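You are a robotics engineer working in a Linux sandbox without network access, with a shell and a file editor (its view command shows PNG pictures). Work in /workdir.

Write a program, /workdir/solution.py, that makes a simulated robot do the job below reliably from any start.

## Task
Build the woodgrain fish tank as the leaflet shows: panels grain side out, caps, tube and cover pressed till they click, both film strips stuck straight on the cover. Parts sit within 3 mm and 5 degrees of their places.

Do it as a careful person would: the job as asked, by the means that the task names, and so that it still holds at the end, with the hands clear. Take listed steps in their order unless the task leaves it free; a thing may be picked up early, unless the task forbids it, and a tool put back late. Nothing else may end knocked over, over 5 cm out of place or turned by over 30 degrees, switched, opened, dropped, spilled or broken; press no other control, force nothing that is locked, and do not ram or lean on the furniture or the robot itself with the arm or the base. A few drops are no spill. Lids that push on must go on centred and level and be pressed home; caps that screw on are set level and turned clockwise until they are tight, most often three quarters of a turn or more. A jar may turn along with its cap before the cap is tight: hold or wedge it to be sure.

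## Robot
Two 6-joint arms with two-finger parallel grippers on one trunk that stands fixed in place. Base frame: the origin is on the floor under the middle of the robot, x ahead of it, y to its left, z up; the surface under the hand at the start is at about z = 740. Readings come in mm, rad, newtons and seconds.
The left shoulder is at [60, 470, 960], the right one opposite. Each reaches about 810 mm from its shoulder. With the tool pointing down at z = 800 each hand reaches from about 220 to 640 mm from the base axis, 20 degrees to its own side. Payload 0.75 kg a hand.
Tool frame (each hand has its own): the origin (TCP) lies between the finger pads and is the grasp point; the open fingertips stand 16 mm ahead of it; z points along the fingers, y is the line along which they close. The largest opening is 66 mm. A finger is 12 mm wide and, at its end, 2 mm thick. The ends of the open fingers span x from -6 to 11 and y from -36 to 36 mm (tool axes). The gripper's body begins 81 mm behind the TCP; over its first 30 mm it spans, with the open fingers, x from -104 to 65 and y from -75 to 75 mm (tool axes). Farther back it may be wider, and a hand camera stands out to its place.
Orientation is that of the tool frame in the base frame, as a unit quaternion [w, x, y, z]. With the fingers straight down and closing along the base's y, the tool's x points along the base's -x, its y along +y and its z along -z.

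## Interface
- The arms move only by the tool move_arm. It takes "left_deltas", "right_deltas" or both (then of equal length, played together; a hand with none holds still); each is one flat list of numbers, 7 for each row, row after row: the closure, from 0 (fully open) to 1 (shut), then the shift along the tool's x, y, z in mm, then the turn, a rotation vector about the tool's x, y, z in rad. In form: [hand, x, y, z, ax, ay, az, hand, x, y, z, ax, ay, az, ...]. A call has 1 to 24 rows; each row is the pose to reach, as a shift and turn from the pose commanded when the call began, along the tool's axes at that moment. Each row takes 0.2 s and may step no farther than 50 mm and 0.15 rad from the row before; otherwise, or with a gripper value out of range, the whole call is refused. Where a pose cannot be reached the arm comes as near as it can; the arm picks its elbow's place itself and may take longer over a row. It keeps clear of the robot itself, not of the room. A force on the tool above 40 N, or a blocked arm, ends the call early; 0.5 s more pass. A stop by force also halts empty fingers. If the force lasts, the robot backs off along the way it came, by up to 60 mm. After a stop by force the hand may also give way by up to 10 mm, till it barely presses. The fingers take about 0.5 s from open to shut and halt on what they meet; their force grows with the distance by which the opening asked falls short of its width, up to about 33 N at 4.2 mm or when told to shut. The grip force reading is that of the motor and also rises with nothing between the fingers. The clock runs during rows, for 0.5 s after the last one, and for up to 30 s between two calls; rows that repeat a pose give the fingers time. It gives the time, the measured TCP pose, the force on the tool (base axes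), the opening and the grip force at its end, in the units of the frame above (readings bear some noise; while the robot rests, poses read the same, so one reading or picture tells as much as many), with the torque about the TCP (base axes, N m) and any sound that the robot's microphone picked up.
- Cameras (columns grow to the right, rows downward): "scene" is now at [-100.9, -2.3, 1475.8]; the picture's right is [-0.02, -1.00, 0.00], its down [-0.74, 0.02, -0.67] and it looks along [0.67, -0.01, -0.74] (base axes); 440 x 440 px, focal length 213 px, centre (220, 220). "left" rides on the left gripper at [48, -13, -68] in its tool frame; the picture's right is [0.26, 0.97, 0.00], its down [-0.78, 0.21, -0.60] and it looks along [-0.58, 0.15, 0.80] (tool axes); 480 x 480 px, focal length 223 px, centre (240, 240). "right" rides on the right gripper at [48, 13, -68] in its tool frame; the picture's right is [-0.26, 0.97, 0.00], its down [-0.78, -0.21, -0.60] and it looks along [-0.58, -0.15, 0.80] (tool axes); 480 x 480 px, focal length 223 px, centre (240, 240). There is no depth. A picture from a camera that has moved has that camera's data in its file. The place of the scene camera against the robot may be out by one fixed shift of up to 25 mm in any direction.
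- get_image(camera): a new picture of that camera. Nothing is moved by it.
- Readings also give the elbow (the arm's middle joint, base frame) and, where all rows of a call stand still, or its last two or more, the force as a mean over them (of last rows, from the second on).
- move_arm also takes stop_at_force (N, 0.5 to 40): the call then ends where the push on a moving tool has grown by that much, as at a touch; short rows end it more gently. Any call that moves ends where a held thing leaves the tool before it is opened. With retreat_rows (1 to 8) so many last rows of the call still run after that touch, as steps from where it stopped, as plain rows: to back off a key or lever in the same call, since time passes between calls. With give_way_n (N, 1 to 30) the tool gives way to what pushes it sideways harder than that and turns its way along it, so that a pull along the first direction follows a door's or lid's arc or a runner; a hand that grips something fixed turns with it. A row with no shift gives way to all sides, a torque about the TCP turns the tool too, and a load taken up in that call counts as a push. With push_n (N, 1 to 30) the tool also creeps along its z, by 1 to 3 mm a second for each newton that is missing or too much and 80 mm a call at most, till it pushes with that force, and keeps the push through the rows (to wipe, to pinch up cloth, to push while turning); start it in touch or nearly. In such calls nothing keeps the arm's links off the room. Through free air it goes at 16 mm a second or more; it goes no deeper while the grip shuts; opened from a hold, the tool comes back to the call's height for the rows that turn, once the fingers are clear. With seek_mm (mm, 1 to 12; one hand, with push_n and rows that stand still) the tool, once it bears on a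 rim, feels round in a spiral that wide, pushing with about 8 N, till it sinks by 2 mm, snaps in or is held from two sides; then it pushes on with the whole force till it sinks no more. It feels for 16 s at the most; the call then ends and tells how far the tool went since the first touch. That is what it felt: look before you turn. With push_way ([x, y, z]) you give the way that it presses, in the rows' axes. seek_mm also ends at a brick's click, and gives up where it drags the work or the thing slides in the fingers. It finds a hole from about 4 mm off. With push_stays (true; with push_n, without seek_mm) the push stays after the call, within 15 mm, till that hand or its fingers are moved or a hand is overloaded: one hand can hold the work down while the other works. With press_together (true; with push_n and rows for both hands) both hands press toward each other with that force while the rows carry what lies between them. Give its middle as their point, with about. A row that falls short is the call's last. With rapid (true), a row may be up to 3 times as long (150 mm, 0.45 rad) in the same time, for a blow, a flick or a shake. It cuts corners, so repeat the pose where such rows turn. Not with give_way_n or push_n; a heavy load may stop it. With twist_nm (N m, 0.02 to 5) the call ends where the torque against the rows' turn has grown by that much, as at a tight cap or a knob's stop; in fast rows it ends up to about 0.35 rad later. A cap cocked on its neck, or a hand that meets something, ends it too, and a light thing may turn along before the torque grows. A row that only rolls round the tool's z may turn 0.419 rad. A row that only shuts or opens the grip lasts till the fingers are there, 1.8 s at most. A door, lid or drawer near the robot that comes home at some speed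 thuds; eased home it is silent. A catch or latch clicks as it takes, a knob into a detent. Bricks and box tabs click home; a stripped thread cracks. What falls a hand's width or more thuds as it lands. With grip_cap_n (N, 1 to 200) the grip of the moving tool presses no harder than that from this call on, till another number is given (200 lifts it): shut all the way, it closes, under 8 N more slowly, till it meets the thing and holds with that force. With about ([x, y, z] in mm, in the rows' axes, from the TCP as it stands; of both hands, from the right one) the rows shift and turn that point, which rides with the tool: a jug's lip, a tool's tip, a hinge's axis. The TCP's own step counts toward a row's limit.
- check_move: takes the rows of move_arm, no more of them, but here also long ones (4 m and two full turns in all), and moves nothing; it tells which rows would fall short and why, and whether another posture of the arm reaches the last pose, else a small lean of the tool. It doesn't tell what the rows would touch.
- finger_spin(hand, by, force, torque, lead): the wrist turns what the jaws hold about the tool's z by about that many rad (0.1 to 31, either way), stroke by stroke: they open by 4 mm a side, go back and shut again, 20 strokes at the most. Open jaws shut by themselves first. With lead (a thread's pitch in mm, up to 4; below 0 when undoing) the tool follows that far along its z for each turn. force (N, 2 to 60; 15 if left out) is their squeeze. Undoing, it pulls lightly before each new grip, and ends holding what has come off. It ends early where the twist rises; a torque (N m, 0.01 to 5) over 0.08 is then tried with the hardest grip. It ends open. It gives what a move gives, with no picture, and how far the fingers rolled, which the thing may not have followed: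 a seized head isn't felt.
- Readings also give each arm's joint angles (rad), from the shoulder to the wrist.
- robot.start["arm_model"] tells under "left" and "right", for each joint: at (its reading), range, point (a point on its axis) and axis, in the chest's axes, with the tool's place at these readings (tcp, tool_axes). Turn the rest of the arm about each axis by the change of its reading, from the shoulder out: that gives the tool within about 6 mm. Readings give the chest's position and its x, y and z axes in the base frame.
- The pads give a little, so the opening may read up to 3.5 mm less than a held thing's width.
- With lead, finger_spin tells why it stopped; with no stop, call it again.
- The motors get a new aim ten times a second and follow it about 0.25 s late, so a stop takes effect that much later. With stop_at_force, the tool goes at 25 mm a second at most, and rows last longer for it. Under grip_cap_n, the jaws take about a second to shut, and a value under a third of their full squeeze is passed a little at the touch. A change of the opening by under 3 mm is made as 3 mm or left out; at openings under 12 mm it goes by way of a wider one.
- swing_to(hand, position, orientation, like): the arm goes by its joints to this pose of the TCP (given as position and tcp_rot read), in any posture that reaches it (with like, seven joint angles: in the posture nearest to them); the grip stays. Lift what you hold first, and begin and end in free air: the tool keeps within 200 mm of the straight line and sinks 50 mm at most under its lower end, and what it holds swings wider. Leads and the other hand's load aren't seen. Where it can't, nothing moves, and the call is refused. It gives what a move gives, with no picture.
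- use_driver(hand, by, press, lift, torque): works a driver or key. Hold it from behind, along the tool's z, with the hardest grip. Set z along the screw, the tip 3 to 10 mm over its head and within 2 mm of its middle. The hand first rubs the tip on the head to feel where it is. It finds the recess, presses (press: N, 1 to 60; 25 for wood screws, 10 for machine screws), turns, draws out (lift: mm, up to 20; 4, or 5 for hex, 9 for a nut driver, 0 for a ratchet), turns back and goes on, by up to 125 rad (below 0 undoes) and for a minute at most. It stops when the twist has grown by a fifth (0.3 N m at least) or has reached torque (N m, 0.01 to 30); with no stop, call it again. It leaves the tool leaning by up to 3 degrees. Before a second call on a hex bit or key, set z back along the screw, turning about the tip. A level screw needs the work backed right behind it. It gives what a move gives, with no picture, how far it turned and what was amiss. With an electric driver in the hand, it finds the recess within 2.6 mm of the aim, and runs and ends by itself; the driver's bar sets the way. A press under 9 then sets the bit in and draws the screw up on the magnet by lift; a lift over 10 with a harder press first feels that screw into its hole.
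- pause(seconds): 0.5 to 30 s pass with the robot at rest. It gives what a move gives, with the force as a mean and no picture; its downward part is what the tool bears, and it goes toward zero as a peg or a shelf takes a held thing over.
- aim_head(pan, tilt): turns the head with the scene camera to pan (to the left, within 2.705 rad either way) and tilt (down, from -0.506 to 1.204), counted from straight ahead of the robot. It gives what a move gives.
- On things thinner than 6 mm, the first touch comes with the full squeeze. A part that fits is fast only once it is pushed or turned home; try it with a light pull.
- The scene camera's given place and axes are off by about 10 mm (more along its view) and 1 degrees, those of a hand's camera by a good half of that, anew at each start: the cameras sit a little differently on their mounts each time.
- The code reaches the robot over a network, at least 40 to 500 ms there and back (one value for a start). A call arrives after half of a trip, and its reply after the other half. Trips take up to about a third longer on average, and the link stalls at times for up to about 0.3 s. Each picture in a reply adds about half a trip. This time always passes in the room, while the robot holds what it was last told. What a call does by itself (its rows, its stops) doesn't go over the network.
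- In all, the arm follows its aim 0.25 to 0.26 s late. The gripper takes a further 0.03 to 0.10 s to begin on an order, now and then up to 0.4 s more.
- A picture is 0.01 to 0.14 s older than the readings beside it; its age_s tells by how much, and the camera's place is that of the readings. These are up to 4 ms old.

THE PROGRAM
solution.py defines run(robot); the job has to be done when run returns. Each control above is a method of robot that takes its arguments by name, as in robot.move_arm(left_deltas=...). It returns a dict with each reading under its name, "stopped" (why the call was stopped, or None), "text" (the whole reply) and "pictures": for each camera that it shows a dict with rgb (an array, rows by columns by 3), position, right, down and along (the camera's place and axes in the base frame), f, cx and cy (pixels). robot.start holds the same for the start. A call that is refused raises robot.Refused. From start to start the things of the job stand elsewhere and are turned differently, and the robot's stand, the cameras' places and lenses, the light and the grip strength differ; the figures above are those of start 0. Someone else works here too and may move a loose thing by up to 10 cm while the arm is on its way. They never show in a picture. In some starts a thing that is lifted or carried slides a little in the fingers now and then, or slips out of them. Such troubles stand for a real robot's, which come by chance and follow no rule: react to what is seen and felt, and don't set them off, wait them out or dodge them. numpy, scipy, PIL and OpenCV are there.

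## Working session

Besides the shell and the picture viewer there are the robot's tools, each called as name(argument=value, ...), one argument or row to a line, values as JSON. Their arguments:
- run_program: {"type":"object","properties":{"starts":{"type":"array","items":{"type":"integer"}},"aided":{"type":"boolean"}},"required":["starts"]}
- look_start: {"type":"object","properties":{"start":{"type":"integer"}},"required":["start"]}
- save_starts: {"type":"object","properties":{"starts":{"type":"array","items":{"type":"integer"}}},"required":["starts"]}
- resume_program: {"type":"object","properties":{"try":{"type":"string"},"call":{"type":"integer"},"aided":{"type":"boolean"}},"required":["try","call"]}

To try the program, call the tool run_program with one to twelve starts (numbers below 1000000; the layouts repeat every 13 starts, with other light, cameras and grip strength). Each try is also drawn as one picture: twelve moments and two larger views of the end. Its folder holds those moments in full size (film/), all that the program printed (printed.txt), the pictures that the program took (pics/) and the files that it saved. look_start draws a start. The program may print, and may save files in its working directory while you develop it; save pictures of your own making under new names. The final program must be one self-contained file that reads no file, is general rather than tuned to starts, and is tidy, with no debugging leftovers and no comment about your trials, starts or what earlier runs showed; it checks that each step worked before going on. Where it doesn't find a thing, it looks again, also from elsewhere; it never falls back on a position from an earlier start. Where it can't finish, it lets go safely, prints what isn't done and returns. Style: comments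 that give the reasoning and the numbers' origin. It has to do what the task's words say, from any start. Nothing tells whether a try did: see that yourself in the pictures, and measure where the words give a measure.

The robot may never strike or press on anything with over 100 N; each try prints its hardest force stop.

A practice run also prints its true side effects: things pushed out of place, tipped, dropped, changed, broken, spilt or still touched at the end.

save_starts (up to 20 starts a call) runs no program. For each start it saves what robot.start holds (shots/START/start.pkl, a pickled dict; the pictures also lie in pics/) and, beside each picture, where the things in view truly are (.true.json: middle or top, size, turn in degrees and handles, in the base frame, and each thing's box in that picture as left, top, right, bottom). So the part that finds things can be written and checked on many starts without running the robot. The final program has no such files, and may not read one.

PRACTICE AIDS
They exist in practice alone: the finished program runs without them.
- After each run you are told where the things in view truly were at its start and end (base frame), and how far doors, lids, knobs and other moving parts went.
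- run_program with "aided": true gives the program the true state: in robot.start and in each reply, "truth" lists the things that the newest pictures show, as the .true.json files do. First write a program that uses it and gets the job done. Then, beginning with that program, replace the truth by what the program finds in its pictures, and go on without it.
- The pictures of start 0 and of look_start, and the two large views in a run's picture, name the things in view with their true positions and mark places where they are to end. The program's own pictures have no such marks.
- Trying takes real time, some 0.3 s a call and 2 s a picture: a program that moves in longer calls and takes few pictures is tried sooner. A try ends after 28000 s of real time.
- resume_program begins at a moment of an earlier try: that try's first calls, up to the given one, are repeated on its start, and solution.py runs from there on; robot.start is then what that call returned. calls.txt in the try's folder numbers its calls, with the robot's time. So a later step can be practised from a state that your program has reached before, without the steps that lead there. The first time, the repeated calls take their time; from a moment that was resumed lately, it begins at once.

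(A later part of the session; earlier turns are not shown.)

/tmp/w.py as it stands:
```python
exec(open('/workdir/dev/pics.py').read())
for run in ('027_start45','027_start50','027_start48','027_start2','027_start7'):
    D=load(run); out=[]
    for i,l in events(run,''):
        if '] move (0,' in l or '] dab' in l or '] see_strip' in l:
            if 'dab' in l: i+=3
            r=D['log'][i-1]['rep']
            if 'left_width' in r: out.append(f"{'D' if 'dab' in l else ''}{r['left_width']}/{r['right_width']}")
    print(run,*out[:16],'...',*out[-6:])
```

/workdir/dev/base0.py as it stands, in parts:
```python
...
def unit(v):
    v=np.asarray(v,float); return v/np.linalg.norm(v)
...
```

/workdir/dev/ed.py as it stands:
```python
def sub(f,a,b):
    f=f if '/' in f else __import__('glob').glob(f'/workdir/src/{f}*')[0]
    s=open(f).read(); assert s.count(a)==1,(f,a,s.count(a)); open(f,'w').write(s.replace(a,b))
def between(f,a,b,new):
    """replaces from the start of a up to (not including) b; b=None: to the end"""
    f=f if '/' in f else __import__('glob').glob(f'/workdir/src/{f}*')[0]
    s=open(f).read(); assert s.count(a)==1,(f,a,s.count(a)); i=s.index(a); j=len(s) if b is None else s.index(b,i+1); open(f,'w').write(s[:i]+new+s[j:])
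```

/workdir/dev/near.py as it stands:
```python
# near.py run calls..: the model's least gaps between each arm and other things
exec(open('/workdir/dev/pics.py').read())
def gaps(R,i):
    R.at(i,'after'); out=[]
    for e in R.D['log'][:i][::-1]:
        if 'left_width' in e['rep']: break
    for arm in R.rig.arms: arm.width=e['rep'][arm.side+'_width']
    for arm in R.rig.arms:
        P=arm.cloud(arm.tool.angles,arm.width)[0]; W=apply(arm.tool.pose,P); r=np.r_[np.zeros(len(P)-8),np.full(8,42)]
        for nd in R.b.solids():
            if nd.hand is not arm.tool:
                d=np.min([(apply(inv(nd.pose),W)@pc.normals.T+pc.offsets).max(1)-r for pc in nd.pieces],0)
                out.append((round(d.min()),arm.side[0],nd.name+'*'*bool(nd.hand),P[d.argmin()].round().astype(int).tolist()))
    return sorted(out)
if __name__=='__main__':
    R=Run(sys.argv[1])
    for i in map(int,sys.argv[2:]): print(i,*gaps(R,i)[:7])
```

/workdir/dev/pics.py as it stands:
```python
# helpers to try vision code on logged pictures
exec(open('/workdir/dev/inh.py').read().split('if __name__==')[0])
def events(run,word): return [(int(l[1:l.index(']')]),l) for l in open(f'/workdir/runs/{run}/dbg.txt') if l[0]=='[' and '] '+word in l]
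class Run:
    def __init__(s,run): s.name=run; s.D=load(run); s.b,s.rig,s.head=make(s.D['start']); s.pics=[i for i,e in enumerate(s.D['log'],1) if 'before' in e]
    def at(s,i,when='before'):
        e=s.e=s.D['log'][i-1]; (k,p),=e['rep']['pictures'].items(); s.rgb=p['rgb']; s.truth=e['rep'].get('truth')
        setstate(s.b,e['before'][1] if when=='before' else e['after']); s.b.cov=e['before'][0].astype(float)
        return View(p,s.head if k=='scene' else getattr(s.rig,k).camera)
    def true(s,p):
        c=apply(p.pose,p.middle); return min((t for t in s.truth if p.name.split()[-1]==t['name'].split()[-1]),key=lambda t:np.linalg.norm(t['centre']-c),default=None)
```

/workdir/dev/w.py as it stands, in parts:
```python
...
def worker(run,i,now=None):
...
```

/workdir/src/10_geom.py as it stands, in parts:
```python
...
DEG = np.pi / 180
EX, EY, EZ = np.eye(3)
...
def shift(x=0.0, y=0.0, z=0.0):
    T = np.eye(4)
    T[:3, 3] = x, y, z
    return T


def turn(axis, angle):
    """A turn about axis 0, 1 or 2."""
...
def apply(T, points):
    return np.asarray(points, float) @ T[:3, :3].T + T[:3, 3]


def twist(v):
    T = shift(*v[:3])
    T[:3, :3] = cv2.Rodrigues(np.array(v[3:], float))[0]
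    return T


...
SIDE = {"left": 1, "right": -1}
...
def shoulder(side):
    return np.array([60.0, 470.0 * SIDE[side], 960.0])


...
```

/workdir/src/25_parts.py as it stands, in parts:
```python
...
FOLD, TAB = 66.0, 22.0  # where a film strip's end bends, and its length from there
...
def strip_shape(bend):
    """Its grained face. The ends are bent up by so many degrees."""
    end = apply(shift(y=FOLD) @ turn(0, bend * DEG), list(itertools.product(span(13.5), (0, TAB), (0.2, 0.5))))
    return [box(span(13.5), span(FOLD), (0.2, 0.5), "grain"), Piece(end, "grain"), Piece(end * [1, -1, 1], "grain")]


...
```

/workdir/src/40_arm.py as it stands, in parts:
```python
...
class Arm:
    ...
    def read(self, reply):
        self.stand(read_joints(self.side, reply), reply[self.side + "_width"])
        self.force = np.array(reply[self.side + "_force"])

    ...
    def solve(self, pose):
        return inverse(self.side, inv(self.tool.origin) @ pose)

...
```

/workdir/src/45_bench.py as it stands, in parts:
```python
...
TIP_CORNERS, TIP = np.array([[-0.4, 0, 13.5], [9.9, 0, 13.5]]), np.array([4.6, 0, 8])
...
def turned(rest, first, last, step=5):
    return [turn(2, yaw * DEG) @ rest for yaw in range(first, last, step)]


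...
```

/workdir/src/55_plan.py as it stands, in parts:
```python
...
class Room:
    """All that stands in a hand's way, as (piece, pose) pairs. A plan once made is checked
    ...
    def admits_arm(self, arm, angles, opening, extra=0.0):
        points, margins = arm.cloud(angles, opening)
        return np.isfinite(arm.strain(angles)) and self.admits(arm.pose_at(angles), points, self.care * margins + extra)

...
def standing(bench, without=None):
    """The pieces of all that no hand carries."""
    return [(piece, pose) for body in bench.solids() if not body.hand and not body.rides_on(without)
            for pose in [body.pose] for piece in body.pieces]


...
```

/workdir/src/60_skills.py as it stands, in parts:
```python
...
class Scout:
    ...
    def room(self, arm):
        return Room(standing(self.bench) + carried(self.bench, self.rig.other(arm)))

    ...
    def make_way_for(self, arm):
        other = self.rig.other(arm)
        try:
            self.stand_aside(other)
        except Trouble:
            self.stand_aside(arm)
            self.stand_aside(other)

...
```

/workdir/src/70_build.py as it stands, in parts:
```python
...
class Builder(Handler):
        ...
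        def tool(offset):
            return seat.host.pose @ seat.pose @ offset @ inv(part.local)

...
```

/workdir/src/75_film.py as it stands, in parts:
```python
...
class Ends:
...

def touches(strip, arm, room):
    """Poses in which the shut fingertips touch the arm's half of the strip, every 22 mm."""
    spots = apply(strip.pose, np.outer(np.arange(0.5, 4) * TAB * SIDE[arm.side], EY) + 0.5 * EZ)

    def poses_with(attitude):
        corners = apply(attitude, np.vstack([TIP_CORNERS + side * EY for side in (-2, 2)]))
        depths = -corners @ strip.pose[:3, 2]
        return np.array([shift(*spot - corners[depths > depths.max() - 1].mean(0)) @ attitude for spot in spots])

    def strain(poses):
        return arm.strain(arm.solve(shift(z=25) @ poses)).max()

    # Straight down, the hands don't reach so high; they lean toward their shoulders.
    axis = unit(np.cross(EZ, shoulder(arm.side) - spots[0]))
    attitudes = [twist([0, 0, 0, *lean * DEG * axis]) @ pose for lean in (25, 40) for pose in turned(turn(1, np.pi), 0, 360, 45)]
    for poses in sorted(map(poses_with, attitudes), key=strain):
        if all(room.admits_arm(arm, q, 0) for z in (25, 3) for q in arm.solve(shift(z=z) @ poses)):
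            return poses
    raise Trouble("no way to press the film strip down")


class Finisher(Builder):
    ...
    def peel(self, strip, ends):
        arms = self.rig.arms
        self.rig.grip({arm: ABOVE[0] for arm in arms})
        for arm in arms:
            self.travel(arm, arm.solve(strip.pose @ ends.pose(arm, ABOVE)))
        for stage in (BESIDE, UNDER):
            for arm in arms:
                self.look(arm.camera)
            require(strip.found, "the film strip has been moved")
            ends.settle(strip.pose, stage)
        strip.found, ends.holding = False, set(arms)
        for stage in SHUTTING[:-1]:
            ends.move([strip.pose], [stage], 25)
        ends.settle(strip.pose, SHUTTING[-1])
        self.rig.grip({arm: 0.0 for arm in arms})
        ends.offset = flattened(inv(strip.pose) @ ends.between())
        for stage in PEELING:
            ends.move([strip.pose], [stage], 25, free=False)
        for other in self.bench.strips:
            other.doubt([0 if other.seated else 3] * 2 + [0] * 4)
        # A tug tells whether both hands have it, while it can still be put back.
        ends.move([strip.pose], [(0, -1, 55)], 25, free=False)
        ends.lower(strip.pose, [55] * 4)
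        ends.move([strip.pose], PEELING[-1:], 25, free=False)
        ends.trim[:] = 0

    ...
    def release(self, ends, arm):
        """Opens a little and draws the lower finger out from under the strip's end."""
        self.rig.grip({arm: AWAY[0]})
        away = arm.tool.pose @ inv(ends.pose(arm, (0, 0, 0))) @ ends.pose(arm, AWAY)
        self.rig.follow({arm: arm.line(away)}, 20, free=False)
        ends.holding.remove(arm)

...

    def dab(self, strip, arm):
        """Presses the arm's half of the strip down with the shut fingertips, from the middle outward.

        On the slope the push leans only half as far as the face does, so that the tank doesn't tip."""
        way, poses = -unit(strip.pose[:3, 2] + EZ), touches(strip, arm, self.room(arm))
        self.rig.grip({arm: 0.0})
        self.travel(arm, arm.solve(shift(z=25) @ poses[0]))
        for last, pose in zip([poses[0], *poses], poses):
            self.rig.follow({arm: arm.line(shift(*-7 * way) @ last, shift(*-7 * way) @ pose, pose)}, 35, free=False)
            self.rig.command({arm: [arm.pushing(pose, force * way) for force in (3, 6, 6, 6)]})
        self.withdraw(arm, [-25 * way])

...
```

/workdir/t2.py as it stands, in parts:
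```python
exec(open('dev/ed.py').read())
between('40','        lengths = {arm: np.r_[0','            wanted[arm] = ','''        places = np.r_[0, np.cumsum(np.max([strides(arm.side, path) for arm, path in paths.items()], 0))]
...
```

run_program(
  starts=[167,168,169,170,171,172,173,174,175,176,177,178],
  aided=true,
)

```text
start 167: the program ran to its end; ended at 1263 s after 584 calls; force stops 0; side effects: none; picture: runs/044_start167/film.png
truly, at the start (base frame, mm): fish tank plinth middle [500.0, 50.0, 777.0], turned -90.0 degrees; long woodgrain panel middle [394.0, 330.0, 777.0], turned -90.0 degrees; long woodgrain panel middle [432.0, 330.0, 777.0], turned -90.0 degrees; short woodgrain panel middle [318.0, 330.0, 777.0], turned -90.0 degrees; short woodgrain panel middle [356.0, 330.0, 777.0], turned -90.0 degrees; small clear tank middle [537.0, 320.0, 809.0], turned -90.0 degrees; small tank hood middle [641.0, -266.0, 763.0], turned 5.0 degrees; small woodgrain film strip middle [310.0, 50.0, 772.0], turned -90.0 degrees; small woodgrain film strip middle [365.0, 50.0, 772.0], turned -90.0 degrees; corner cap middle [356.0, -74.0, 758.0], turned -114.0 degrees; corner cap middle [513.0, -93.0, 758.0], turned -157.0 degrees; corner cap middle [422.0, -114.0, 758.0], turned -76.0 degrees; corner cap middle [596.0, -125.0, 758.0], turned 163.0 degrees; lamp tube middle [335.0, -250.0, 768.0], turned -90.0 degrees; light cover middle [451.0, -264.0, 764.0], turned 101.0 degrees; wooden tube rest middle [335.0, -250.0, 761.0], turned -90.0 degrees
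truly, at the end (base frame, mm): fish tank plinth middle [473.0, 34.0, 777.0], turned -90.0 degrees; long woodgrain panel middle [406.0, 34.0, 777.0], turned -90.0 degrees; short woodgrain panel middle [474.0, -73.0, 777.0], turned 0.0 degrees; short woodgrain panel middle [473.0, 141.0, 777.0], turned -180.0 degrees; small clear tank middle [474.0, 33.0, 817.0], turned -90.0 degrees; small tank hood middle [475.0, 32.0, 887.0], turned -90.0 degrees; small woodgrain film strip middle [516.0, 32.0, 912.0], turned -89.0 degrees; small woodgrain film strip middle [487.0, 33.0, 900.0], turned -90.0 degrees; corner cap middle [406.0, 142.0, 807.0], turned 173.0 degrees; light cover middle [505.0, 32.0, 896.0], turned -90.0 degrees; wooden panel stand middle [377.0, 330.0, 758.0], turned -90.0 degrees; wooden tube rest middle [336.0, -250.0, 761.0], turned -90.0 degrees; folded teal t-shirt middle [479.0, -719.0, 769.0], turned -89.0 degrees; folded teal t-shirt middle [496.0, -714.0, 749.0], turned -91.0 degrees
The fish tank is built.
calls 584 pics 148 real 2898 in calls 1349

start 168: the simulator could not run this start; take another

start 169: the program ran to its end; ended at 1265 s after 568 calls; force stops 1, the hardest at 40 N; side effects: none; picture: runs/044_start169/film.png
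truly, at the start (base frame, mm): fish tank plinth middle [509.0, 30.0, 777.0], turned -90.0 degrees; long woodgrain panel middle [394.0, 280.0, 777.0], turned -90.0 degrees; long woodgrain panel middle [432.0, 280.0, 777.0], turned -90.0 degrees; short woodgrain panel middle [318.0, 280.0, 777.0], turned -90.0 degrees; short woodgrain panel middle [356.0, 280.0, 777.0], turned -90.0 degrees; small clear tank middle [537.0, 270.0, 809.0], turned -90.0 degrees; small tank hood middle [530.0, -344.0, 764.0], turned 92.0 degrees; small woodgrain film strip middle [310.0, 0.0, 772.0], turned -90.0 degrees; small woodgrain film strip middle [365.0, 0.0, 772.0], turned -90.0 degrees; corner cap middle [318.0, 111.0, 758.0], turned -24.0 degrees; corner cap middle [344.0, -188.0, 758.0], turned -176.0 degrees; corner cap middle [697.0, -268.0, 749.0], turned 96.0 degrees; corner cap middle [374.0, -146.0, 758.0], turned 137.0 degrees; lamp tube middle [335.0, -300.0, 768.0], turned -90.0 degrees; light cover middle [401.0, -342.0, 764.0], turned 88.0 degrees; wooden panel stand middle [377.0, 280.0, 758.0], turned -90.0 degrees
truly, at the end (base frame, mm): fish tank plinth middle [473.0, -12.0, 777.0], turned -91.0 degrees; long woodgrain panel middle [539.0, -12.0, 777.0], turned 89.0 degrees; long woodgrain panel middle [406.0, -11.0, 777.0], turned -91.0 degrees; short woodgrain panel middle [473.0, 95.0, 777.0], turned 179.0 degrees; short woodgrain panel middle [471.0, -119.0, 777.0], turned -1.0 degrees; small clear tank middle [474.0, -12.0, 817.0], turned -91.0 degrees; small tank hood middle [473.0, -13.0, 887.0], turned -91.0 degrees; small woodgrain film strip middle [515.0, -14.0, 912.0], turned -90.0 degrees; small woodgrain film strip middle [485.0, -12.0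, 900.0], turned -90.0 degrees; light cover middle [503.0, -14.0, 896.0], turned -91.0 degrees; wooden tube rest middle [338.0, -300.0, 761.0], turned -90.0 degrees; wooden panel stand middle [377.0, 280.0, 758.0], turned -90.0 degrees
The fish tank is built.
calls 568 pics 142 real 2716 in calls 1363

start 170: the program ran to its end; ended at 1725 s after 772 calls; force stops 0; side effects: none; picture: runs/044_start170/film.png
truly, at the start (base frame, mm): fish tank plinth middle [548.0, 47.0, 777.0], turned -89.0 degrees; long woodgrain panel middle [440.0, 326.0, 777.0], turned -89.0 degrees; long woodgrain panel middle [478.0, 326.0, 777.0], turned -89.0 degrees; short woodgrain panel middle [364.0, 325.0, 777.0], turned -89.0 degrees; short woodgrain panel middle [402.0, 326.0, 777.0], turned -89.0 degrees; small clear tank middle [582.0, 317.0, 809.0], turned -89.0 degrees; small tank hood middle [630.0, -256.0, 764.0], turned -10.0 degrees; small woodgrain film strip middle [358.0, 45.0, 772.0], turned -89.0 degrees; small woodgrain film strip middle [413.0, 46.0, 772.0], turned -89.0 degrees; corner cap middle [366.0, -59.0, 758.0], turned -95.0 degrees; corner cap middle [419.0, -128.0, 758.0], turned 9.0 degrees; corner cap middle [455.0, -133.0, 758.0], turned -104.0 degrees; corner cap middle [580.0, -110.0, 758.0], turned 71.0 degrees; lamp tube middle [386.0, -255.0, 768.0], turned -89.0 degrees; light cover middle [467.0, -334.0, 764.0], turned -88.0 degrees; waxed film block middle [385.0, 45.0, 761.0], turned -89.0 degrees
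truly, at the end (base frame, mm): fish tank plinth middle [527.0, 19.0, 777.0], turned -87.0 degrees; long woodgrain panel middle [460.0, 16.0, 777.0], turned -87.0 degrees; short woodgrain panel middle [532.0, -87.0, 777.0], turned -177.0 degrees; short woodgrain panel middle [521.0, 126.0, 777.0], turned -177.0 degrees; small clear tank middle [527.0, 20.0, 817.0], turned -87.0 degrees; small tank hood middle [528.0, 21.0, 887.0], turned -87.0 degrees; small woodgrain film strip middle [569.0, 24.0, 911.0], turned -87.0 degrees; small woodgrain film strip middle [541.0, 22.0, 901.0], turned -87.0 degrees; corner cap middle [454.0, 123.0, 807.0], turned -52.0 degrees; corner cap middle [465.0, -92.0, 807.0], turned 103.0 degrees; light cover middle [558.0, 22.0, 896.0], turned -87.0 degrees; wooden panel stand middle [421.0, 326.0, 758.0], turned -89.0 degrees; wooden tube rest middle [384.0, -255.0, 761.0], turned -90.0 degrees; folded teal t-shirt middle [529.0, -719.0, 769.0], turned -89.0 degrees
The fish tank is built.
calls 772 pics 213 real 3508 in calls 1855

start 171: the program ran to its end; ended at 1201 s after 598 calls; force stops 0; side effects: none; picture: runs/044_start171/film.png
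truly, at the start (base frame, mm): fish tank plinth middle [500.0, 50.0, 777.0], turned -90.0 degrees; long woodgrain panel middle [394.0, 330.0, 777.0], turned -90.0 degrees; long woodgrain panel middle [432.0, 330.0, 777.0], turned -90.0 degrees; short woodgrain panel middle [318.0, 330.0, 777.0], turned -90.0 degrees; short woodgrain panel middle [356.0, 330.0, 777.0], turned -90.0 degrees; small clear tank middle [537.0, 320.0, 809.0], turned -90.0 degrees; small tank hood middle [540.0, -250.0, 764.0], turned -90.0 degrees; small woodgrain film strip middle [310.0, 50.0, 772.0], turned -90.0 degrees; small woodgrain film strip middle [365.0, 50.0, 772.0], turned -90.0 degrees; corner cap middle [366.0, 191.0, 758.0], turned 52.0 degrees; corner cap middle [359.0, -83.0, 758.0], turned 98.0 degrees; corner cap middle [415.0, -102.0, 758.0], turned -90.0 degrees; corner cap middle [364.0, -127.0, 758.0], turned 159.0 degrees; lamp tube middle [335.0, -250.0, 768.0], turned -90.0 degrees; light cover middle [417.0, -250.0, 764.0], turned -90.0 degrees; waxed film block middle [338.0, 50.0, 761.0], turned -90.0 degrees
truly, at the end (base frame, mm): fish tank plinth middle [477.0, 40.0, 777.0], turned -90.0 degrees; long woodgrain panel middle [410.0, 39.0, 777.0], turned -90.0 degrees; short woodgrain panel middle [476.0, 146.0, 777.0], turned -180.0 degrees; short woodgrain panel middle [478.0, -67.0, 777.0], turned 0.0 degrees; small clear tank middle [477.0, 39.0, 817.0], turned -90.0 degrees; small tank hood middle [478.0, 38.0, 887.0], turned -90.0 degrees; small woodgrain film strip middle [519.0, 38.0, 912.0], turned -89.0 degrees; small woodgrain film strip middle [490.0, 39.0, 900.0], turned -90.0 degrees; corner cap middle [409.0, 147.0, 807.0], turned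 41.0 degrees; light cover middle [508.0, 38.0, 896.0], turned -90.0 degrees; wooden panel stand middle [377.0, 330.0, 758.0], turned -90.0 degrees; wooden tube rest middle [336.0, -250.0, 761.0], turned -90.0 degrees; folded teal t-shirt middle [479.0, -719.0, 769.0], turned -89.0 degrees; folded teal t-shirt middle [496.0, -714.0, 749.0], turned -91.0 degrees
The fish tank is built.
calls 598 pics 151 real 2706 in calls 1303

start 172: the program ran to its end; ended at 1269 s after 573 calls; force stops 0; side effects: none; picture: runs/044_start172/film.png
truly, at the start (base frame, mm): fish tank plinth middle [546.0, 25.0, 777.0], turned -81.0 degrees; long woodgrain panel middle [444.0, 280.0, 777.0], turned -90.0 degrees; long woodgrain panel middle [482.0, 280.0, 777.0], turned -90.0 degrees; short woodgrain panel middle [368.0, 280.0, 777.0], turned -90.0 degrees; short woodgrain panel middle [406.0, 280.0, 777.0], turned -90.0 degrees; small clear tank middle [587.0, 270.0, 809.0], turned -90.0 degrees; small tank hood middle [676.0, -338.0, 763.0], turned -94.0 degrees; small woodgrain film strip middle [360.0, 0.0, 772.0], turned -90.0 degrees; small woodgrain film strip middle [415.0, 0.0, 772.0], turned -90.0 degrees; corner cap middle [384.0, 86.0, 758.0], turned -150.0 degrees; corner cap middle [561.0, -138.0, 758.0], turned 163.0 degrees; corner cap middle [519.0, -217.0, 758.0], turned 96.0 degrees; corner cap middle [592.0, -173.0, 758.0], turned 12.0 degrees; lamp tube middle [385.0, -300.0, 768.0], turned -90.0 degrees; light cover middle [467.0, -300.0, 764.0], turned -90.0 degrees; waxed film block middle [388.0, 0.0, 761.0], turned -90.0 degrees
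truly, at the end (base frame, mm): fish tank plinth middle [519.0, -9.0, 777.0], turned -93.0 degrees; long woodgrain panel middle [452.0, -5.0, 777.0], turned -93.0 degrees; short woodgrain panel middle [524.0, 98.0, 777.0], turned 177.0 degrees; small clear tank middle [520.0, -9.0, 817.0], turned -93.0 degrees; small tank hood middle [519.0, -10.0, 887.0], turned -93.0 degrees; small woodgrain film strip middle [559.0, -12.0, 912.0], turned -93.0 degrees; small woodgrain film strip middle [531.0, -7.0, 900.0], turned -93.0 degrees; corner cap middle [446.0, -113.0, 807.0], turned -161.0 degrees; corner cap middle [457.0, 102.0, 807.0], turned 0.0 degrees; light cover middle [549.0, -11.0, 896.0], turned -93.0 degrees; wooden tube rest middle [387.0, -300.0, 761.0], turned -91.0 degrees; wooden panel stand middle [423.0, 280.0, 758.0], turned -90.0 degrees
The fish tank is built.
calls 573 pics 142 real 2850 in calls 1399

start 173: the program ran to its end; ended at 1257 s after 577 calls; force stops 0; side effects: none; picture: runs/044_start173/film.png
truly, at the start (base frame, mm): fish tank plinth middle [534.0, 95.0, 777.0], turned -90.0 degrees; long woodgrain panel middle [394.0, 380.0, 777.0], turned -90.0 degrees; long woodgrain panel middle [432.0, 380.0, 777.0], turned -90.0 degrees; short woodgrain panel middle [318.0, 380.0, 777.0], turned -90.0 degrees; short woodgrain panel middle [356.0, 380.0, 777.0], turned -90.0 degrees; small clear tank middle [537.0, 370.0, 809.0], turned -90.0 degrees; small tank hood middle [589.0, -282.0, 764.0], turned -117.0 degrees; small woodgrain film strip middle [310.0, 100.0, 772.0], turned -90.0 degrees; small woodgrain film strip middle [365.0, 100.0, 772.0], turned -90.0 degrees; corner cap middle [336.0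, 9.0, 758.0], turned -164.0 degrees; corner cap middle [550.0, -68.0, 758.0], turned 78.0 degrees; corner cap middle [433.0, -65.0, 758.0], turned -135.0 degrees; lamp tube middle [335.0, -200.0, 768.0], turned -90.0 degrees; light cover middle [417.0, -200.0, 764.0], turned -90.0 degrees; wooden tube rest middle [335.0, -200.0, 761.0], turned -90.0 degrees; waxed film block middle [338.0, 100.0, 761.0], turned -90.0 degrees
truly, at the end (base frame, mm): fish tank plinth middle [474.0, 88.0, 777.0], turned -91.0 degrees; long woodgrain panel middle [407.0, 89.0, 777.0], turned -91.0 degrees; short woodgrain panel middle [475.0, 194.0, 777.0], turned 179.0 degrees; small clear tank middle [475.0, 87.0, 817.0], turned -91.0 degrees; small tank hood middle [476.0, 86.0, 887.0], turned -91.0 degrees; small woodgrain film strip middle [517.0, 86.0, 912.0], turned -90.0 degrees; small woodgrain film strip middle [489.0, 86.0, 901.0], turned -91.0 degrees; corner cap middle [408.0, 196.0, 807.0], turned 70.0 degrees; light cover middle [506.0, 86.0, 896.0], turned -91.0 degrees; wooden panel stand middle [373.0, 380.0, 758.0], turned -90.0 degrees; wooden tube rest middle [335.0, -200.0, 761.0], turned -90.0 degrees; folded teal t-shirt middle [479.0, -669.0, 769.0], turned -89.0 degrees; folded teal t-shirt middle [496.0, -664.0, 749.0], turned -91.0 degrees
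The fish tank is built.
calls 577 pics 151 real 2779 in calls 1424

start 174: the program ran to its end; ended at 1585 s after 608 calls; force stops 0; side effects: none; picture: runs/044_start174/film.png
truly, at the start (base frame, mm): fish tank plinth middle [483.0, 122.0, 777.0], turned -84.0 degrees; long woodgrain panel middle [394.0, 380.0, 777.0], turned -90.0 degrees; long woodgrain panel middle [432.0, 380.0, 777.0], turned -90.0 degrees; short woodgrain panel middle [318.0, 380.0, 777.0], turned -90.0 degrees; short woodgrain panel middle [356.0, 380.0, 777.0], turned -90.0 degrees; small clear tank middle [537.0, 370.0, 809.0], turned -90.0 degrees; small tank hood middle [599.0, -252.0, 764.0], turned 179.0 degrees; small woodgrain film strip middle [310.0, 100.0, 772.0], turned -90.0 degrees; small woodgrain film strip middle [365.0, 100.0, 772.0], turned -90.0 degrees; corner cap middle [323.0, -89.0, 758.0], turned 101.0 degrees; corner cap middle [588.0, -48.0, 758.0], turned 33.0 degrees; corner cap middle [605.0, -101.0, 758.0], turned -17.0 degrees; corner cap middle [633.0, -131.0, 748.0], turned -104.0 degrees; lamp tube middle [335.0, -200.0, 768.0], turned -90.0 degrees; light cover middle [417.0, -200.0, 764.0], turned -90.0 degrees; wooden tube rest middle [335.0, -200.0, 761.0], turned -90.0 degrees
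truly, at the end (base frame, mm): fish tank plinth middle [478.0, 93.0, 777.0], turned -91.0 degrees; long woodgrain panel middle [544.0, 92.0, 777.0], turned 89.0 degrees; long woodgrain panel middle [412.0, 93.0, 777.0], turned -91.0 degrees; short woodgrain panel middle [479.0, 200.0, 777.0], turned 179.0 degrees; small clear tank middle [477.0, 94.0, 817.0], turned -91.0 degrees; small tank hood middle [477.0, 95.0, 887.0], turned -91.0 degrees; small woodgrain film strip middle [519.0, 94.0, 912.0], turned -90.0 degrees; small woodgrain film strip middle [365.0, 100.0, 772.0], turned -90.0 degrees; corner cap middle [547.0, 199.0, 807.0], turned -143.0 degrees; light cover middle [507.0, 94.0, 896.0], turned -90.0 degrees; wooden panel stand middle [374.0, 381.0, 758.0], turned -90.0 degrees; wooden tube rest middle [333.0, -200.0, 761.0], turned -90.0 degrees; folded teal t-shirt middle [479.0, -669.0, 769.0], turned -89.0 degrees; folded teal t-shirt middle [496.0, -664.0, 749.0], turned -91.0 degrees
Gave up: no way to press the film strip down. Not done: pressing the film strip on the top, laying the film strip on the slope, pressing the film strip on the slope.
calls 608 pics 152 real 3225 in calls 1537

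start 175: the program ran to its end; ended at 1463 s after 640 calls; force stops 0; side effects: none; picture: runs/044_start175/film.png
truly, at the start (base frame, mm): fish tank plinth middle [545.0, 19.0, 777.0], turned -85.0 degrees; long woodgrain panel middle [444.0, 280.0, 777.0], turned -90.0 degrees; long woodgrain panel middle [482.0, 280.0, 777.0], turned -90.0 degrees; short woodgrain panel middle [368.0, 280.0, 777.0], turned -90.0 degrees; short woodgrain panel middle [406.0, 280.0, 777.0], turned -90.0 degrees; small clear tank middle [587.0, 270.0, 809.0], turned -90.0 degrees; small tank hood middle [627.0, -358.0, 764.0], turned 102.0 degrees; small woodgrain film strip middle [360.0, 0.0, 772.0], turned -90.0 degrees; small woodgrain film strip middle [415.0, 0.0, 772.0], turned -90.0 degrees; corner cap middle [327.0, -169.0, 758.0], turned -146.0 degrees; corner cap middle [559.0, -188.0, 758.0], turned -172.0 degrees; corner cap middle [492.0, -154.0, 758.0], turned 127.0 degrees; corner cap middle [618.0, -175.0, 758.0], turned -91.0 degrees; lamp tube middle [385.0, -300.0, 768.0], turned -90.0 degrees; light cover middle [467.0, -300.0, 764.0], turned -90.0 degrees; wooden tube rest middle [385.0, -300.0, 761.0], turned -90.0 degrees
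truly, at the end (base frame, mm): fish tank plinth middle [516.0, -22.0, 777.0], turned -93.0 degrees; long woodgrain panel middle [449.0, -18.0, 777.0], turned -93.0 degrees; short woodgrain panel middle [510.0, -129.0, 777.0], turned -3.0 degrees; short woodgrain panel middle [522.0, 85.0, 777.0], turned 177.0 degrees; small clear tank middle [516.0, -22.0, 817.0], turned -93.0 degrees; small tank hood middle [515.0, -23.0, 887.0], turned -93.0 degrees; small woodgrain film strip middle [556.0, -25.0, 911.0], turned -93.0 degrees; small woodgrain film strip middle [527.0, -23.0, 900.0], turned -93.0 degrees; corner cap middle [442.0, -126.0, 807.0], turned 124.0 degrees; light cover middle [545.0, -25.0, 896.0], turned -93.0 degrees; wooden tube rest middle [385.0, -300.0, 761.0], turned -90.0 degrees; wooden panel stand middle [425.0, 280.0, 758.0], turned -90.0 degrees
The fish tank is built.
calls 640 pics 158 real 3097 in calls 1580

start 176: the program ran to its end; ended at 1159 s after 589 calls; force stops 0; side effects: none; picture: runs/044_start176/film.png
truly, at the start (base frame, mm): fish tank plinth middle [531.0, 50.0, 777.0], turned -94.0 degrees; long woodgrain panel middle [394.0, 330.0, 777.0], turned -90.0 degrees; long woodgrain panel middle [432.0, 330.0, 777.0], turned -90.0 degrees; short woodgrain panel middle [318.0, 330.0, 777.0], turned -90.0 degrees; short woodgrain panel middle [356.0, 330.0, 777.0], turned -90.0 degrees; small clear tank middle [537.0, 320.0, 809.0], turned -90.0 degrees; small tank hood middle [572.0, -307.0, 764.0], turned -83.0 degrees; small woodgrain film strip middle [310.0, 50.0, 772.0], turned -90.0 degrees; small woodgrain film strip middle [365.0, 50.0, 772.0], turned -90.0 degrees; corner cap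 middle [276.0, -162.0, 758.0], turned -51.0 degrees; corner cap middle [478.0, -156.0, 758.0], turned 42.0 degrees; corner cap middle [544.0, -163.0, 758.0], turned 115.0 degrees; corner cap middle [501.0, -98.0, 758.0], turned -176.0 degrees; lamp tube middle [335.0, -250.0, 768.0], turned -90.0 degrees; light cover middle [417.0, -250.0, 764.0], turned -90.0 degrees; wooden tube rest middle [335.0, -250.0, 761.0], turned -90.0 degrees
truly, at the end (base frame, mm): fish tank plinth middle [473.0, 37.0, 777.0], turned -90.0 degrees; long woodgrain panel middle [406.0, 37.0, 777.0], turned -90.0 degrees; short woodgrain panel middle [472.0, -70.0, 777.0], turned 0.0 degrees; short woodgrain panel middle [474.0, 143.0, 777.0], turned 180.0 degrees; small clear tank middle [473.0, 37.0, 817.0], turned -91.0 degrees; small tank hood middle [473.0, 36.0, 887.0], turned -91.0 degrees; small woodgrain film strip middle [514.0, 37.0, 912.0], turned -91.0 degrees; small woodgrain film strip middle [486.0, 36.0, 900.0], turned -91.0 degrees; corner cap middle [406.0, 144.0, 807.0], turned 112.0 degrees; light cover middle [503.0, 36.0, 896.0], turned -90.0 degrees; wooden panel stand middle [376.0, 330.0, 758.0], turned -90.0 degrees; wooden tube rest middle [335.0, -250.0, 761.0], turned -90.0 degrees; folded teal t-shirt middle [479.0, -719.0, 769.0], turned -89.0 degrees; folded teal t-shirt middle [496.0, -714.0, 749.0], turned -91.0 degrees
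The fish tank is built.
calls 589 pics 148 real 2584 in calls 1241

start 177: the simulator could not run this start; take another

start 178: the simulator could not run this start; take another
```

```bash
cd /workdir; for s in 168 177 178; do echo "== $s"; ls runs/044_start$s | tr '\n' ' '; echo; cat runs/044_start$s/printed.txt 2>/dev/null | tail -3 | cut -c1-300; tail -6 runs/044_start$s/dbg.txt | cut -c1-200; done; echo; tail -42 runs/044_start174/dbg.txt | cut -c1-190; free -m
```

```text
== 168
ck105.pkl ck146.pkl ck174.pkl ck208.pkl ck241.pkl ck271.pkl ck29.pkl ck302.pkl ck317.pkl ck342.pkl ck381.pkl ck41.pkl ck412.pkl ck79.pkl dbg.txt pics printed.txt solution.py 
[412]   look l 1.00/157
[412] SEATED [-0.   0.   0.   0.   0.  -0.1]
[412] checkpoint
[412] ===== 14 advance cover clock None
[412] plan_route cover right 1.7 at [  0. -39.  11.] dir [ 0.   0.7 -0.7] to [559. -13. 883.] 
[412] pick cover right
== 177
ck109.pkl ck148.pkl ck177.pkl ck208.pkl ck240.pkl ck29.pkl ck290.pkl ck323.pkl ck351.pkl ck386.pkl ck57.pkl ck85.pkl dbg.txt pics printed.txt solution.py 
[407]   look l 0.88/446 short panel 0.57/103 tube* 1.00/16
[407] height 19.7 at [ 2.1  2.1 18.8  0.7 -0.6 -0. ] +-2.5 
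[409]   look r 0.95/435 tube* 0.94/78
[410]   look l 0.88/459 short panel 0.53/102 tube* 0.88/17
[413]   look l 0.90/451 short panel 0.60/104 tube* 1.00/17
[413] height 22.9 at [-0.3  2.3 22.1  0.6 -0.5  0. ] +-2.5 2s
== 178
ck103.pkl ck140.pkl ck167.pkl ck197.pkl ck231.pkl ck264.pkl ck29.pkl ck297.pkl ck323.pkl ck357.pkl ck387.pkl ck425.pkl ck464.pkl ck54.pkl ck80.pkl dbg.txt pics printed.txt solution.py 
[463]   look r 0.81/310 finger* 0.42/19 cover 0.36/11 long panel 0.67/9 film strip 0.63/73
[463] see_strip 0.6912751677852349 [-0.1 -0.   1.3 -0.1  0.2  0.4] 3s
[464] checkpoint
[464] ===== 16 press_film  clock 968.2
[466] dab film strip left
[481] dab film strip right

[520] move (0, np.float64(1.2837558727751872), 55) [-0.4  0.9 56.2 -0.9  0.1  0.1] [ 1.3 -1.3 -0.6] [ 0.3  3.  -0.5] [(309, 99, 834, 1), (365, 100, 772, 0)] 2s
[521] move (0, np.float64(1.3442385907748917), 55) [-0.9 -0.4 56.1 -0.5  0.1  0.2] [ 3.6 -0.4 -1.5] [-1.1  0.5 -0.7] [(309, 98, 834, 0), (365, 100, 772, 0)] 2s
[522] move (0, -6, 55) [-0.5  1.  54.1 -1.2  0.   0.3] [ 0.8  0.4 -1.3] [-1.   0.3 -0.2] [(309, 100, 822, 2), (365, 100, 772, 0)] 4s
[524] move (0, -2, 28) [-2.1 -0.5 24.8 -0.9  0.6  0.2] [ 1.1  1.1 -0.6] [-1.7 -1.2  0.5] [(517, 91, 937, 1), (365, 100, 772, 0)] 11s
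[525] move (0, -2, 28) [ 0.1 -0.7 28.2 -1.7 -0.2  0.2] [-0.3  0.5 -0.7] [5.1 2.7 1.4] [(519, 91, 941, 2), (365, 100, 772, 0)] 3s
[526] move (0, np.float64(0.1754897213077271), 14) [-0.3 -0.1 13.2  0.3 -0.1  0.3] [-0.5 -2.1 -0.7] [ 4.3  3.2 -0.3] [(519, 91, 931, 0), (365, 100, 772, 0)] 3s
[527] move (0, np.float64(2.05896584632832), 10) [-1.7 -0.5 11.4 -0.6 -0.2  0.3] [-0.4 -1.9 -0.2] [-3.7 -1.2 -1.8] [(518, 91, 930, 1), (365, 100, 772, 0)] 3s
[528]   look l 0.74/285 plinth 0.47/40 film strip 0.55/58
[529]   look r 0.85/300 film strip 0.62/60
[529] see_strip 0.5847457627118644 [-2.1 -0.7 11.5 -1.4  3.3  0.3] 3s
[530] move (0, np.float64(0.9462479451636027), 7) [-2.6  0.6  5.2  0.9  0.1 -0.1] [-0.2 -2.5 -0.9] [6.1 6.5 0.1] [(518, 92, 921, 1), (365, 100, 772, 0)] 3s
[531] move (0, np.float64(1.0570665773681154), 4.5) [-1.7 -0.3  5.  -1.1  0.1 -0.1] [ 2.9 -1.8 -0.5] [-4.8 -1.3 -1.4] [(520, 91, 922, 2), (365, 100, 772, 0)] 3s
[532] move (0, np.float64(0.9777712904541453), 2.5) [-1.9  0.6  1.7 -0.3  0.2 -0.1] [-1.8 -1.1 -1. ] [-3.4  1.3 -0.4] [(520, 92, 919, 0), (365, 100, 772, 0)] 4s
[533] move (0, np.float64(1.15477067370961), -1) [-1.3  0.2  1.3 -0.6  0.  -0.4] [0.8 0.  2.3] [-2.6  1.1 -0.8] [(520, 91, 918, 0), (365, 100, 772, 0)] 5s
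[534]   look l 0.79/304 plinth 0.55/42 cover 0.29/28
[535]   look r 0.84/274 cover 0.44/9 long panel 0.62/8 film strip 0.69/55
[535] see_strip 0.7083333333333334 [ 0.9 -0.   0.3 -0.1  0.1  0. ] 4s
[536] checkpoint
[536] ===== 16 press_film  clock 1392.8
[538] dab film strip left
[552] dab film strip right
[552] TROUBLE no way to press the film strip down
[553] dab film strip left
[564] dab film strip right
[564] TROUBLE no way to press the film strip down
[564] dab film strip left
[575] dab film strip right
[575] TROUBLE no way to press the film strip down
[575] dab film strip left
[586] dab film strip right
[586] TROUBLE no way to press the film strip down
[586] dab film strip left
[597] dab film strip right
[597] TROUBLE no way to press the film strip down
[597] dab film strip left
[608] dab film strip right
[608] TROUBLE no way to press the film strip down
[608] TROUBLE no way to press the film strip down
[608] checkpoint
[608] ===== 17 retire  clock 1585.0
[608] checkpoint
[608] ===== 18 retire  clock 1585.0
               total        used        free      shared  buff/cache   available
Mem:            3984         309        3751          13          96        3675
Swap:              0           0           0
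```

```bash
cd /workdir; for s in 167 168 169 170 171 172 173 174 175 176 177 178; do echo "$s start $(stat -c %y runs/044_start$s/solution.py | cut -c12-19) dbg $(stat -c %y runs/044_start$s/dbg.txt | cut -c12-19) printed $(stat -c '%y %s' runs/044_start$s/printed.txt | cut -c12-19,36-)"; done; dmesg 2>/dev/null | tail -5; uptime; ps aux --sort=-rss | head -5 | cut -c1-150; ls -la runs/044_start168/.link 2>/dev/null | tail -4; grep -c . runs/044_start1{68,77,78}/dbg.txt; grep -h "TROUBLE\|>>" runs/044_start1{68,77,78}/dbg.txt | grep -v snap | cut -c1-150
```

```text
167 start 22:47:29 dbg 23:35:43 printed 23:35:48 67
168 start 22:47:56 dbg 23:11:49 printed 22:47:56 0
169 start 22:47:55 dbg 23:33:11 printed 23:33:13 67
170 start 22:47:30 dbg 23:45:57 printed 23:45:59 67
171 start 22:47:30 dbg 23:32:32 printed 23:32:38 67
172 start 22:47:30 dbg 23:34:58 printed 23:35:01 67
173 start 22:47:41 dbg 23:33:57 printed 23:34:01 67
174 start 22:47:55 dbg 23:41:41 printed 23:41:41 209
175 start 22:47:54 dbg 23:39:27 printed 23:39:32 67
176 start 22:47:42 dbg 23:30:43 printed 23:30:47 67
177 start 22:47:42 dbg 23:14:15 printed 22:47:43 0
178 start 22:47:42 dbg 23:12:02 printed 22:47:42 0
 00:17:15 up  9:48,  0 users,  load average: 0.00, 0.00, 0.88
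USER       PID %CPU %MEM    VSZ   RSS TTY      STAT START   TIME COMMAND
root         1  0.5  0.3  66584 14172 ?        S<Ll Jan01   3:15 /process_api --firecracker-init --addr 0.0.0.0:2024 --max-ws-buffer-size 32768 --bloc
agent     4457  0.0  0.1   7112  4232 ?        R    00:17   0:00 ps aux --sort=-rss
agent     3269  0.0  0.0   5852  3344 ?        Ss   Jan01   0:00 bash /dev/fd/3
-rw-r--r-- 1 agent agent    65 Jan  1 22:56 call98
-rw-r--r-- 1 agent agent  1108 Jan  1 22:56 call99
-rw-r--r-- 1 agent agent     6 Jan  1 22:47 pid
-rw-r--r-- 1 agent agent     0 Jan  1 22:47 up
runs/044_start168/dbg.txt:344
runs/044_start177/dbg.txt:325
runs/044_start178/dbg.txt:395
```

```bash
cd /workdir; cat > /tmp/t174.py <<'E'
exec(open('/workdir/dev/w.py').read())
h=worker('044_start174',535,552); b=h.bench; strip=next(s for s in b.strips if s.seated); strip.pieces=strip_shape(0)
print(strip.pose[:3,3], b.plinth.pose[:3,3], b.board.pose[:3,3])
for arm in h.rig.arms:
    spots = apply(strip.pose, np.outer(np.arange(0.5, 4) * TAB * SIDE[arm.side], EY) + 0.5 * EZ)
    def poses_with(attitude):
        corners = apply(attitude, np.vstack([TIP_CORNERS + side * EY for side in (-2, 2)]))
        depths = -corners @ strip.pose[:3, 2]
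        return np.array([shift(*spot - corners[depths > depths.max() - 1].mean(0)) @ attitude for spot in spots])
    axis = unit(np.cross(EZ, shoulder(arm.side) - spots[0])); room=Room(standing(b))
    print(arm.side, arm.tool.local[:6].round(3), np.linalg.norm(spots[0]-shoulder(arm.side)))
    for lean in (10,25,40,50,60):
        out=[]
        for pose in turned(turn(1, np.pi), 0, 360, 45):
            P=poses_with(twist([0, 0, 0, *lean * DEG * axis]) @ pose)
            st=arm.strain(arm.solve(shift(z=25)@P)).max(); ok=all(room.admits_arm(arm, q, 0) for z in (25, 3) for q in arm.solve(shift(z=z) @ P))
            out.append(f'{st:.1f}{"+" if ok else "-"}')
        print(lean,out, arm.solve(shift(z=25)@P[0]).round(2))
E
python /tmp/t174.py
```

```text
[511.8 100.  912.2] [470.7  98.7 749.2] [436.9 105.8 749.1]
left [-0.   0.   0.   0.   0.1 -0. ] 578.8993590727971
10 ['0.2+', '0.1+', '0.1+', 'inf-', '0.1+', '0.1+', '0.1+', '0.2+'] [ 0.7  0.8  0.8 -0.   1.4 -0.1]
25 ['0.0+', '0.0+', '0.0+', 'inf-', '0.1+', '0.0+', '0.0+', '0.0+'] [ 0.7  0.5  1.2 -0.   0.9 -0.1]
40 ['0.6+', '0.8+', '0.8+', 'inf-', '1.0+', '0.8+', '0.7+', '0.6+'] [ 0.7  0.4  1.6 -0.   0.5 -0.1]
50 ['inf-', 'inf-', 'inf-', 'inf-', 'inf-', 'inf-', 'inf-', 'inf-'] [ 0.7  0.3  1.7 -0.   0.2 -0.1]
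60 ['inf-', 'inf-', 'inf-', 'inf-', 'inf-', 'inf-', 'inf-', 'inf-'] [ 0.7  0.3  1.9 -3.1  0.1  3. ]
right [ 0. -0.  0.  0. -0. -0.] 720.4467639431414
10 ['inf-', 'inf-', 'inf-', 'inf-', 'inf-', 'inf-', 'inf-', 'inf-'] [0.9 1.1 0.2 0.  1.7 1.7]
25 ['inf-', 'inf-', 'inf-', 'inf-', 'inf-', 'inf-', 'inf-', 'inf-'] [0.9 1.1 0.2 0.  1.4 1.7]
40 ['inf-', 'inf-', 'inf-', 'inf-', 'inf-', 'inf-', 'inf-', 'inf-'] [0.9 1.  0.5 0.  1.  1.7]
50 ['0.5+', '0.4+', '0.5+', '0.6+', '0.6+', 'inf-', '0.6+', '0.6+'] [0.9 0.8 0.9 0.  0.6 1.7]
60 ['inf-', 'inf-', 'inf-', 'inf-', 'inf-', 'inf-', 'inf-', 'inf-'] [0.9 0.8 1.1 0.  0.2 1.6]
```

```bash
cd /workdir; python3 - <<'E'
exec(open('dev/ed.py').read())
sub('75','''def touches(strip, arm, room):
    """Poses in which the shut fingertips touch the arm's half of the strip, every 22 mm."""
    spots = apply(strip.pose, np.outer(np.arange(0.5, 4) * TAB * SIDE[arm.side], EY) + 0.5 * EZ)
''','''def touches(strip, half, arm, room):
    """Poses in which the shut fingertips touch the strip's left (1) or right (-1) half, every 22 mm."""
    spots = apply(strip.pose, np.outer(np.arange(0.5, 4) * TAB * half, EY) + 0.5 * EZ)
''')
sub('75','for lean in (25, 40) for pose','for lean in (25, 40, 50) for pose')
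sub('75','''    def dab(self, strip, arm):
        """Presses the arm's half of the strip down''','''    def dab(self, strip, half, arm):
        """Presses one half of the strip down''')
sub('75','touches(strip, arm, self.room(arm))','touches(strip, half, arm, self.room(arm))')
sub('75','''        for arm in arms:
            if arm in ends.holding:
                self.release(ends, arm)
            if not ends.holding:
                self.make_way_for(arm)
            self.dab(strip, arm)
''','''        for arm, half in zip(arms, SIDE.values()):
            if arm in ends.holding:
                self.release(ends, arm)
            if not ends.holding:  # with both hands free, the nearer one presses
                arm = self.rig.left if apply(strip.pose, 2 * TAB * half * EY)[1] > 0 else self.rig.right
                self.make_way_for(arm)
            self.dab(strip, half, arm)
''')
E
grep -n "^SIDE" src/*.py; cat dev/rs.sh; ls runs/044_start174/ck*; python dev/fs.py 044
```

```text
src/10_geom.py:87:SIDE = {"left": 1, "right": -1}
#!/bin/bash
# rs.sh run ck : registers the checkpoint and prints the call to resume at
echo "$1/ck$2.pkl" >> /workdir/dev/resume.txt
awk -v n=$2 '$1+0<=n && $1+0>0 && !/get_image/ {l=$0} END{print l}' /workdir/runs/$1/calls.txt | cut -c1-80
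runs/044_start174/ck100.pkl
runs/044_start174/ck139.pkl
runs/044_start174/ck167.pkl
runs/044_start174/ck195.pkl
runs/044_start174/ck228.pkl
runs/044_start174/ck284.pkl
runs/044_start174/ck29.pkl
runs/044_start174/ck343.pkl
runs/044_start174/ck371.pkl
runs/044_start174/ck407.pkl
runs/044_start174/ck42.pkl
runs/044_start174/ck456.pkl
runs/044_start174/ck494.pkl
runs/044_start174/ck536.pkl
runs/044_start174/ck608.pkl
runs/044_start174/ck73.pkl
044_start167 [0.  0.  0.5] 1 [-0.7  1.   0.2] 0 seen 0.4,-0.1 -0.7,0.6
044_start169 [1.  0.2 0.5] 1 [-0.7  1.7  0.2] 1 seen 1.4,-1.1 -0.6,0.4
044_start170 [ 0.1  1.4 -0.5] 0 [0.7 0.9 0.2] 0 seen 0.4,0.2 1.3,1.3
044_start171 [0.  0.  0.5] 1 [-0.7  1.   0.2] 0 seen 0.1,-0.9 -1.6,0.3
044_start172 [-1.  -0.5  0.5] 0 [-0.8  3.1  0.3] 0 seen -1.,-0.1 -1.2,1.1
044_start173 [-0.   0.2  0.5] 1 [ 0.7 -0.3  0.2] 0 seen 0.2,0.3 0.1,-1.4
044_start174 [ 1.  -1.   6.5] 0 seen
044_start175 [-0.   0.6 -0.5] 0 [-0.8  1.1  0.3] 0 seen -0.6,0.3 -1.3,0.8
044_start176 [0.  1.  0.5] -1 [ 0.   0.  -0.5] -1 seen 0.3,1. -0.5,-0.7
```

```bash
cd /workdir; cat dev/fs.py; for r in 037 040 041 042 043; do python dev/fs.py $r 2>&1 | cut -c1-110; done
```

```text
# fs.py prefix...: final true offsets of the strips on the cover (across, along, up, yaw) and what the program saw
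exec(open('/workdir/dev/replay.py').read())
import glob,re
for f in [f for a in sys.argv[1:] for f in sorted(glob.glob(f'/workdir/runs/{a}*'))]:
    run=os.path.basename(f)
    if not os.path.exists(f+'/log.pkl'): continue
    D=load(run); T=[l['rep']['truth'] for l in D['log'] if l['name']=='get_image' and l['rep'].get('truth')]
    tr=next((t for t in T[::-1] if any('cover' in x['name'] for x in t) and any('strip' in x['name'] and x['centre'][2]>880 for x in t)),None)
    if not tr: continue
    c=next(x for x in tr if 'cover' in x['name']); R=turn(2,(c['yaw']+90)*DEG)[:3,:3]; out=[]
    for s in sorted([x for x in tr if 'strip' in x['name'] and x['centre'][2]>880],key=lambda x:-x['centre'][2]):
        d=R.T@np.subtract(s['centre'],c['centre'])+[0,0,15]; P=FILM_PLACES['top' if d[0]>-3 else 'slope'] if 'FILM_PLACES' in globals() else (shift(11,0,30.5) if d[0]>-3 else shift(-17,0,19)@turn(1,-np.pi/4)@shift(z=.5))
        out.append(f"{apply(inv(P),d)} {(s['yaw']-c['yaw']+45)%90-45:.0f}")
    L=open(f+'/dbg.txt').read().split('\n'); seen=[re.sub(r' +',' ',a.split('[')[2]).split()[:2] for a,b in zip(L,L[1:]+['']) if 'see_strip' in a]
    S=[l for l in L if 'see_strip' in l or '=====' in l]; seen=[a.split('[')[2].split()[:2] for a,b in zip(S,S[1:]) if 'see_strip' in a and '=====' in b and 'press_film' not in b]
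    print(run,*out,'seen',*[','.join(s) for s in seen])
037_start105 [ 0.   0.8 -0.5] 1 [-0.  -0.7 -0.5] 0 seen -0.5,-0.2 -0.6,-1.8
037_start106 [ 1.  -1.2  0.5] 0 [-0.  -0.7 -0.5] 0 seen 0.1,-1.1 -0.4,-0.5
037_start107 [-1.1  1.7 -0.5] 0 [-0.  -0.2 -0.5] 0 seen -0.7,1.5 0.7,-1.1
037_start108 [ 0.   1.  -0.5] 0 [0.7 5.  0.2] 0 seen -0.8,0.5 0.6,4.8
037_start109 [-0.   0.2  0.5] 1 [-0.7  1.7  0.2] 0 seen -0.2,1. -1.6,1.7
037_start110 [ 0.1 -1.4  0.5] 0 [ 0.7 -0.9  0.2] 0 seen -0.1,-1.5 -0.1,-0.5
037_start111 [0.  1.  0.5] 0 [2.1 0.  0.2] 0 seen 0.3,0.5 1.2,-1.
037_start113 [-0.  -0.4  0.5] 0 [ 0.   1.6 -0.5] 0 seen 0.1,-2.4 0.1,-0.2
037_start115 [-0.  -1.2  0.5] 0 [-0.7  0.3  0.2] 0 seen -0.,-0.5 -0.5,0.9
037_start116 [-1.   1.2  0.5] 1 [0.7 0.7 0.2] 0 seen -1.4,0.1 0.5,0.1
037_start117 [0.  0.8 0.5] 0 [-0.7  0.3  0.2] 0 seen 0.3,0.6 0.7,-0.2
040_start139 [ 0.  -0.4  0.5] 0 [ 0.8 -1.9  0.2] 0 seen -0.1,-0.2 -0.,-1.8
042_start151 [ 1.  -1.2 -0.5] 0 [-0.7  0.3  0.2] 0 seen 1.,-1.8 -0.4,-1.
042_start152 [-5.  15.9 15.5] -4 seen -0.3,0.
042_start154 [-0.   0.6  0.5] 0 [-0.1  1.1 -0.4] 0 seen -0.4,0.7 -0.7,1.2
043_start152 [ 2.  -0.5  0.5] 1 [-0.  -0.4 -0.5] 1 seen 1.5,-0.2 -0.3,-0.6
043_start156 [-1.   0.   0.5] 0 [ 0.   0.  -0.5] 0 seen -0.4,-0.2 0.2,-0.
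043_start157 [-1.   0.8 -0.5] 0 [-0.7  0.3  0.2] 0 seen -0.7,0.3 -0.,0.9
043_start158 [ 1.   0.6 -0.5] 0 [-2.1 -0.3  0.2] 0 seen 1.,0.7 -1.6,-0.3
043_start159 [ 2.  -0.2 -0.5] 0 [-0.7  0.3  0.2] 0 seen 1.8,-1. -0.,0.3
043_start160 [-0.   0.2  0.5] 1 [ 0.7 -1.3  0.2] 0 seen -0.3,1. 0.5,-1.6
043_start161 [-0.   0.4 -0.5] 0 [-1.4 -1.6 -0.5] 0 seen -0.6,0.5 -2.1,-1.2
043_start163 [-0.  -0.6 -0.5] 0 [-0.7 -0.1  0.2] 0 seen -0.4,-0.1 -0.9,-0.2
043_start164 [ 1.  -0.4 -0.5] 1 [ 1.5  2.6 -0.6] 1 seen 1.1,-1. 0.9,1.9
043_start165 [-0.   0.2  0.5] 0 [ 0.7 -2.3  0.2] 0 seen 0.5,0.2 0.3,-2.7
```

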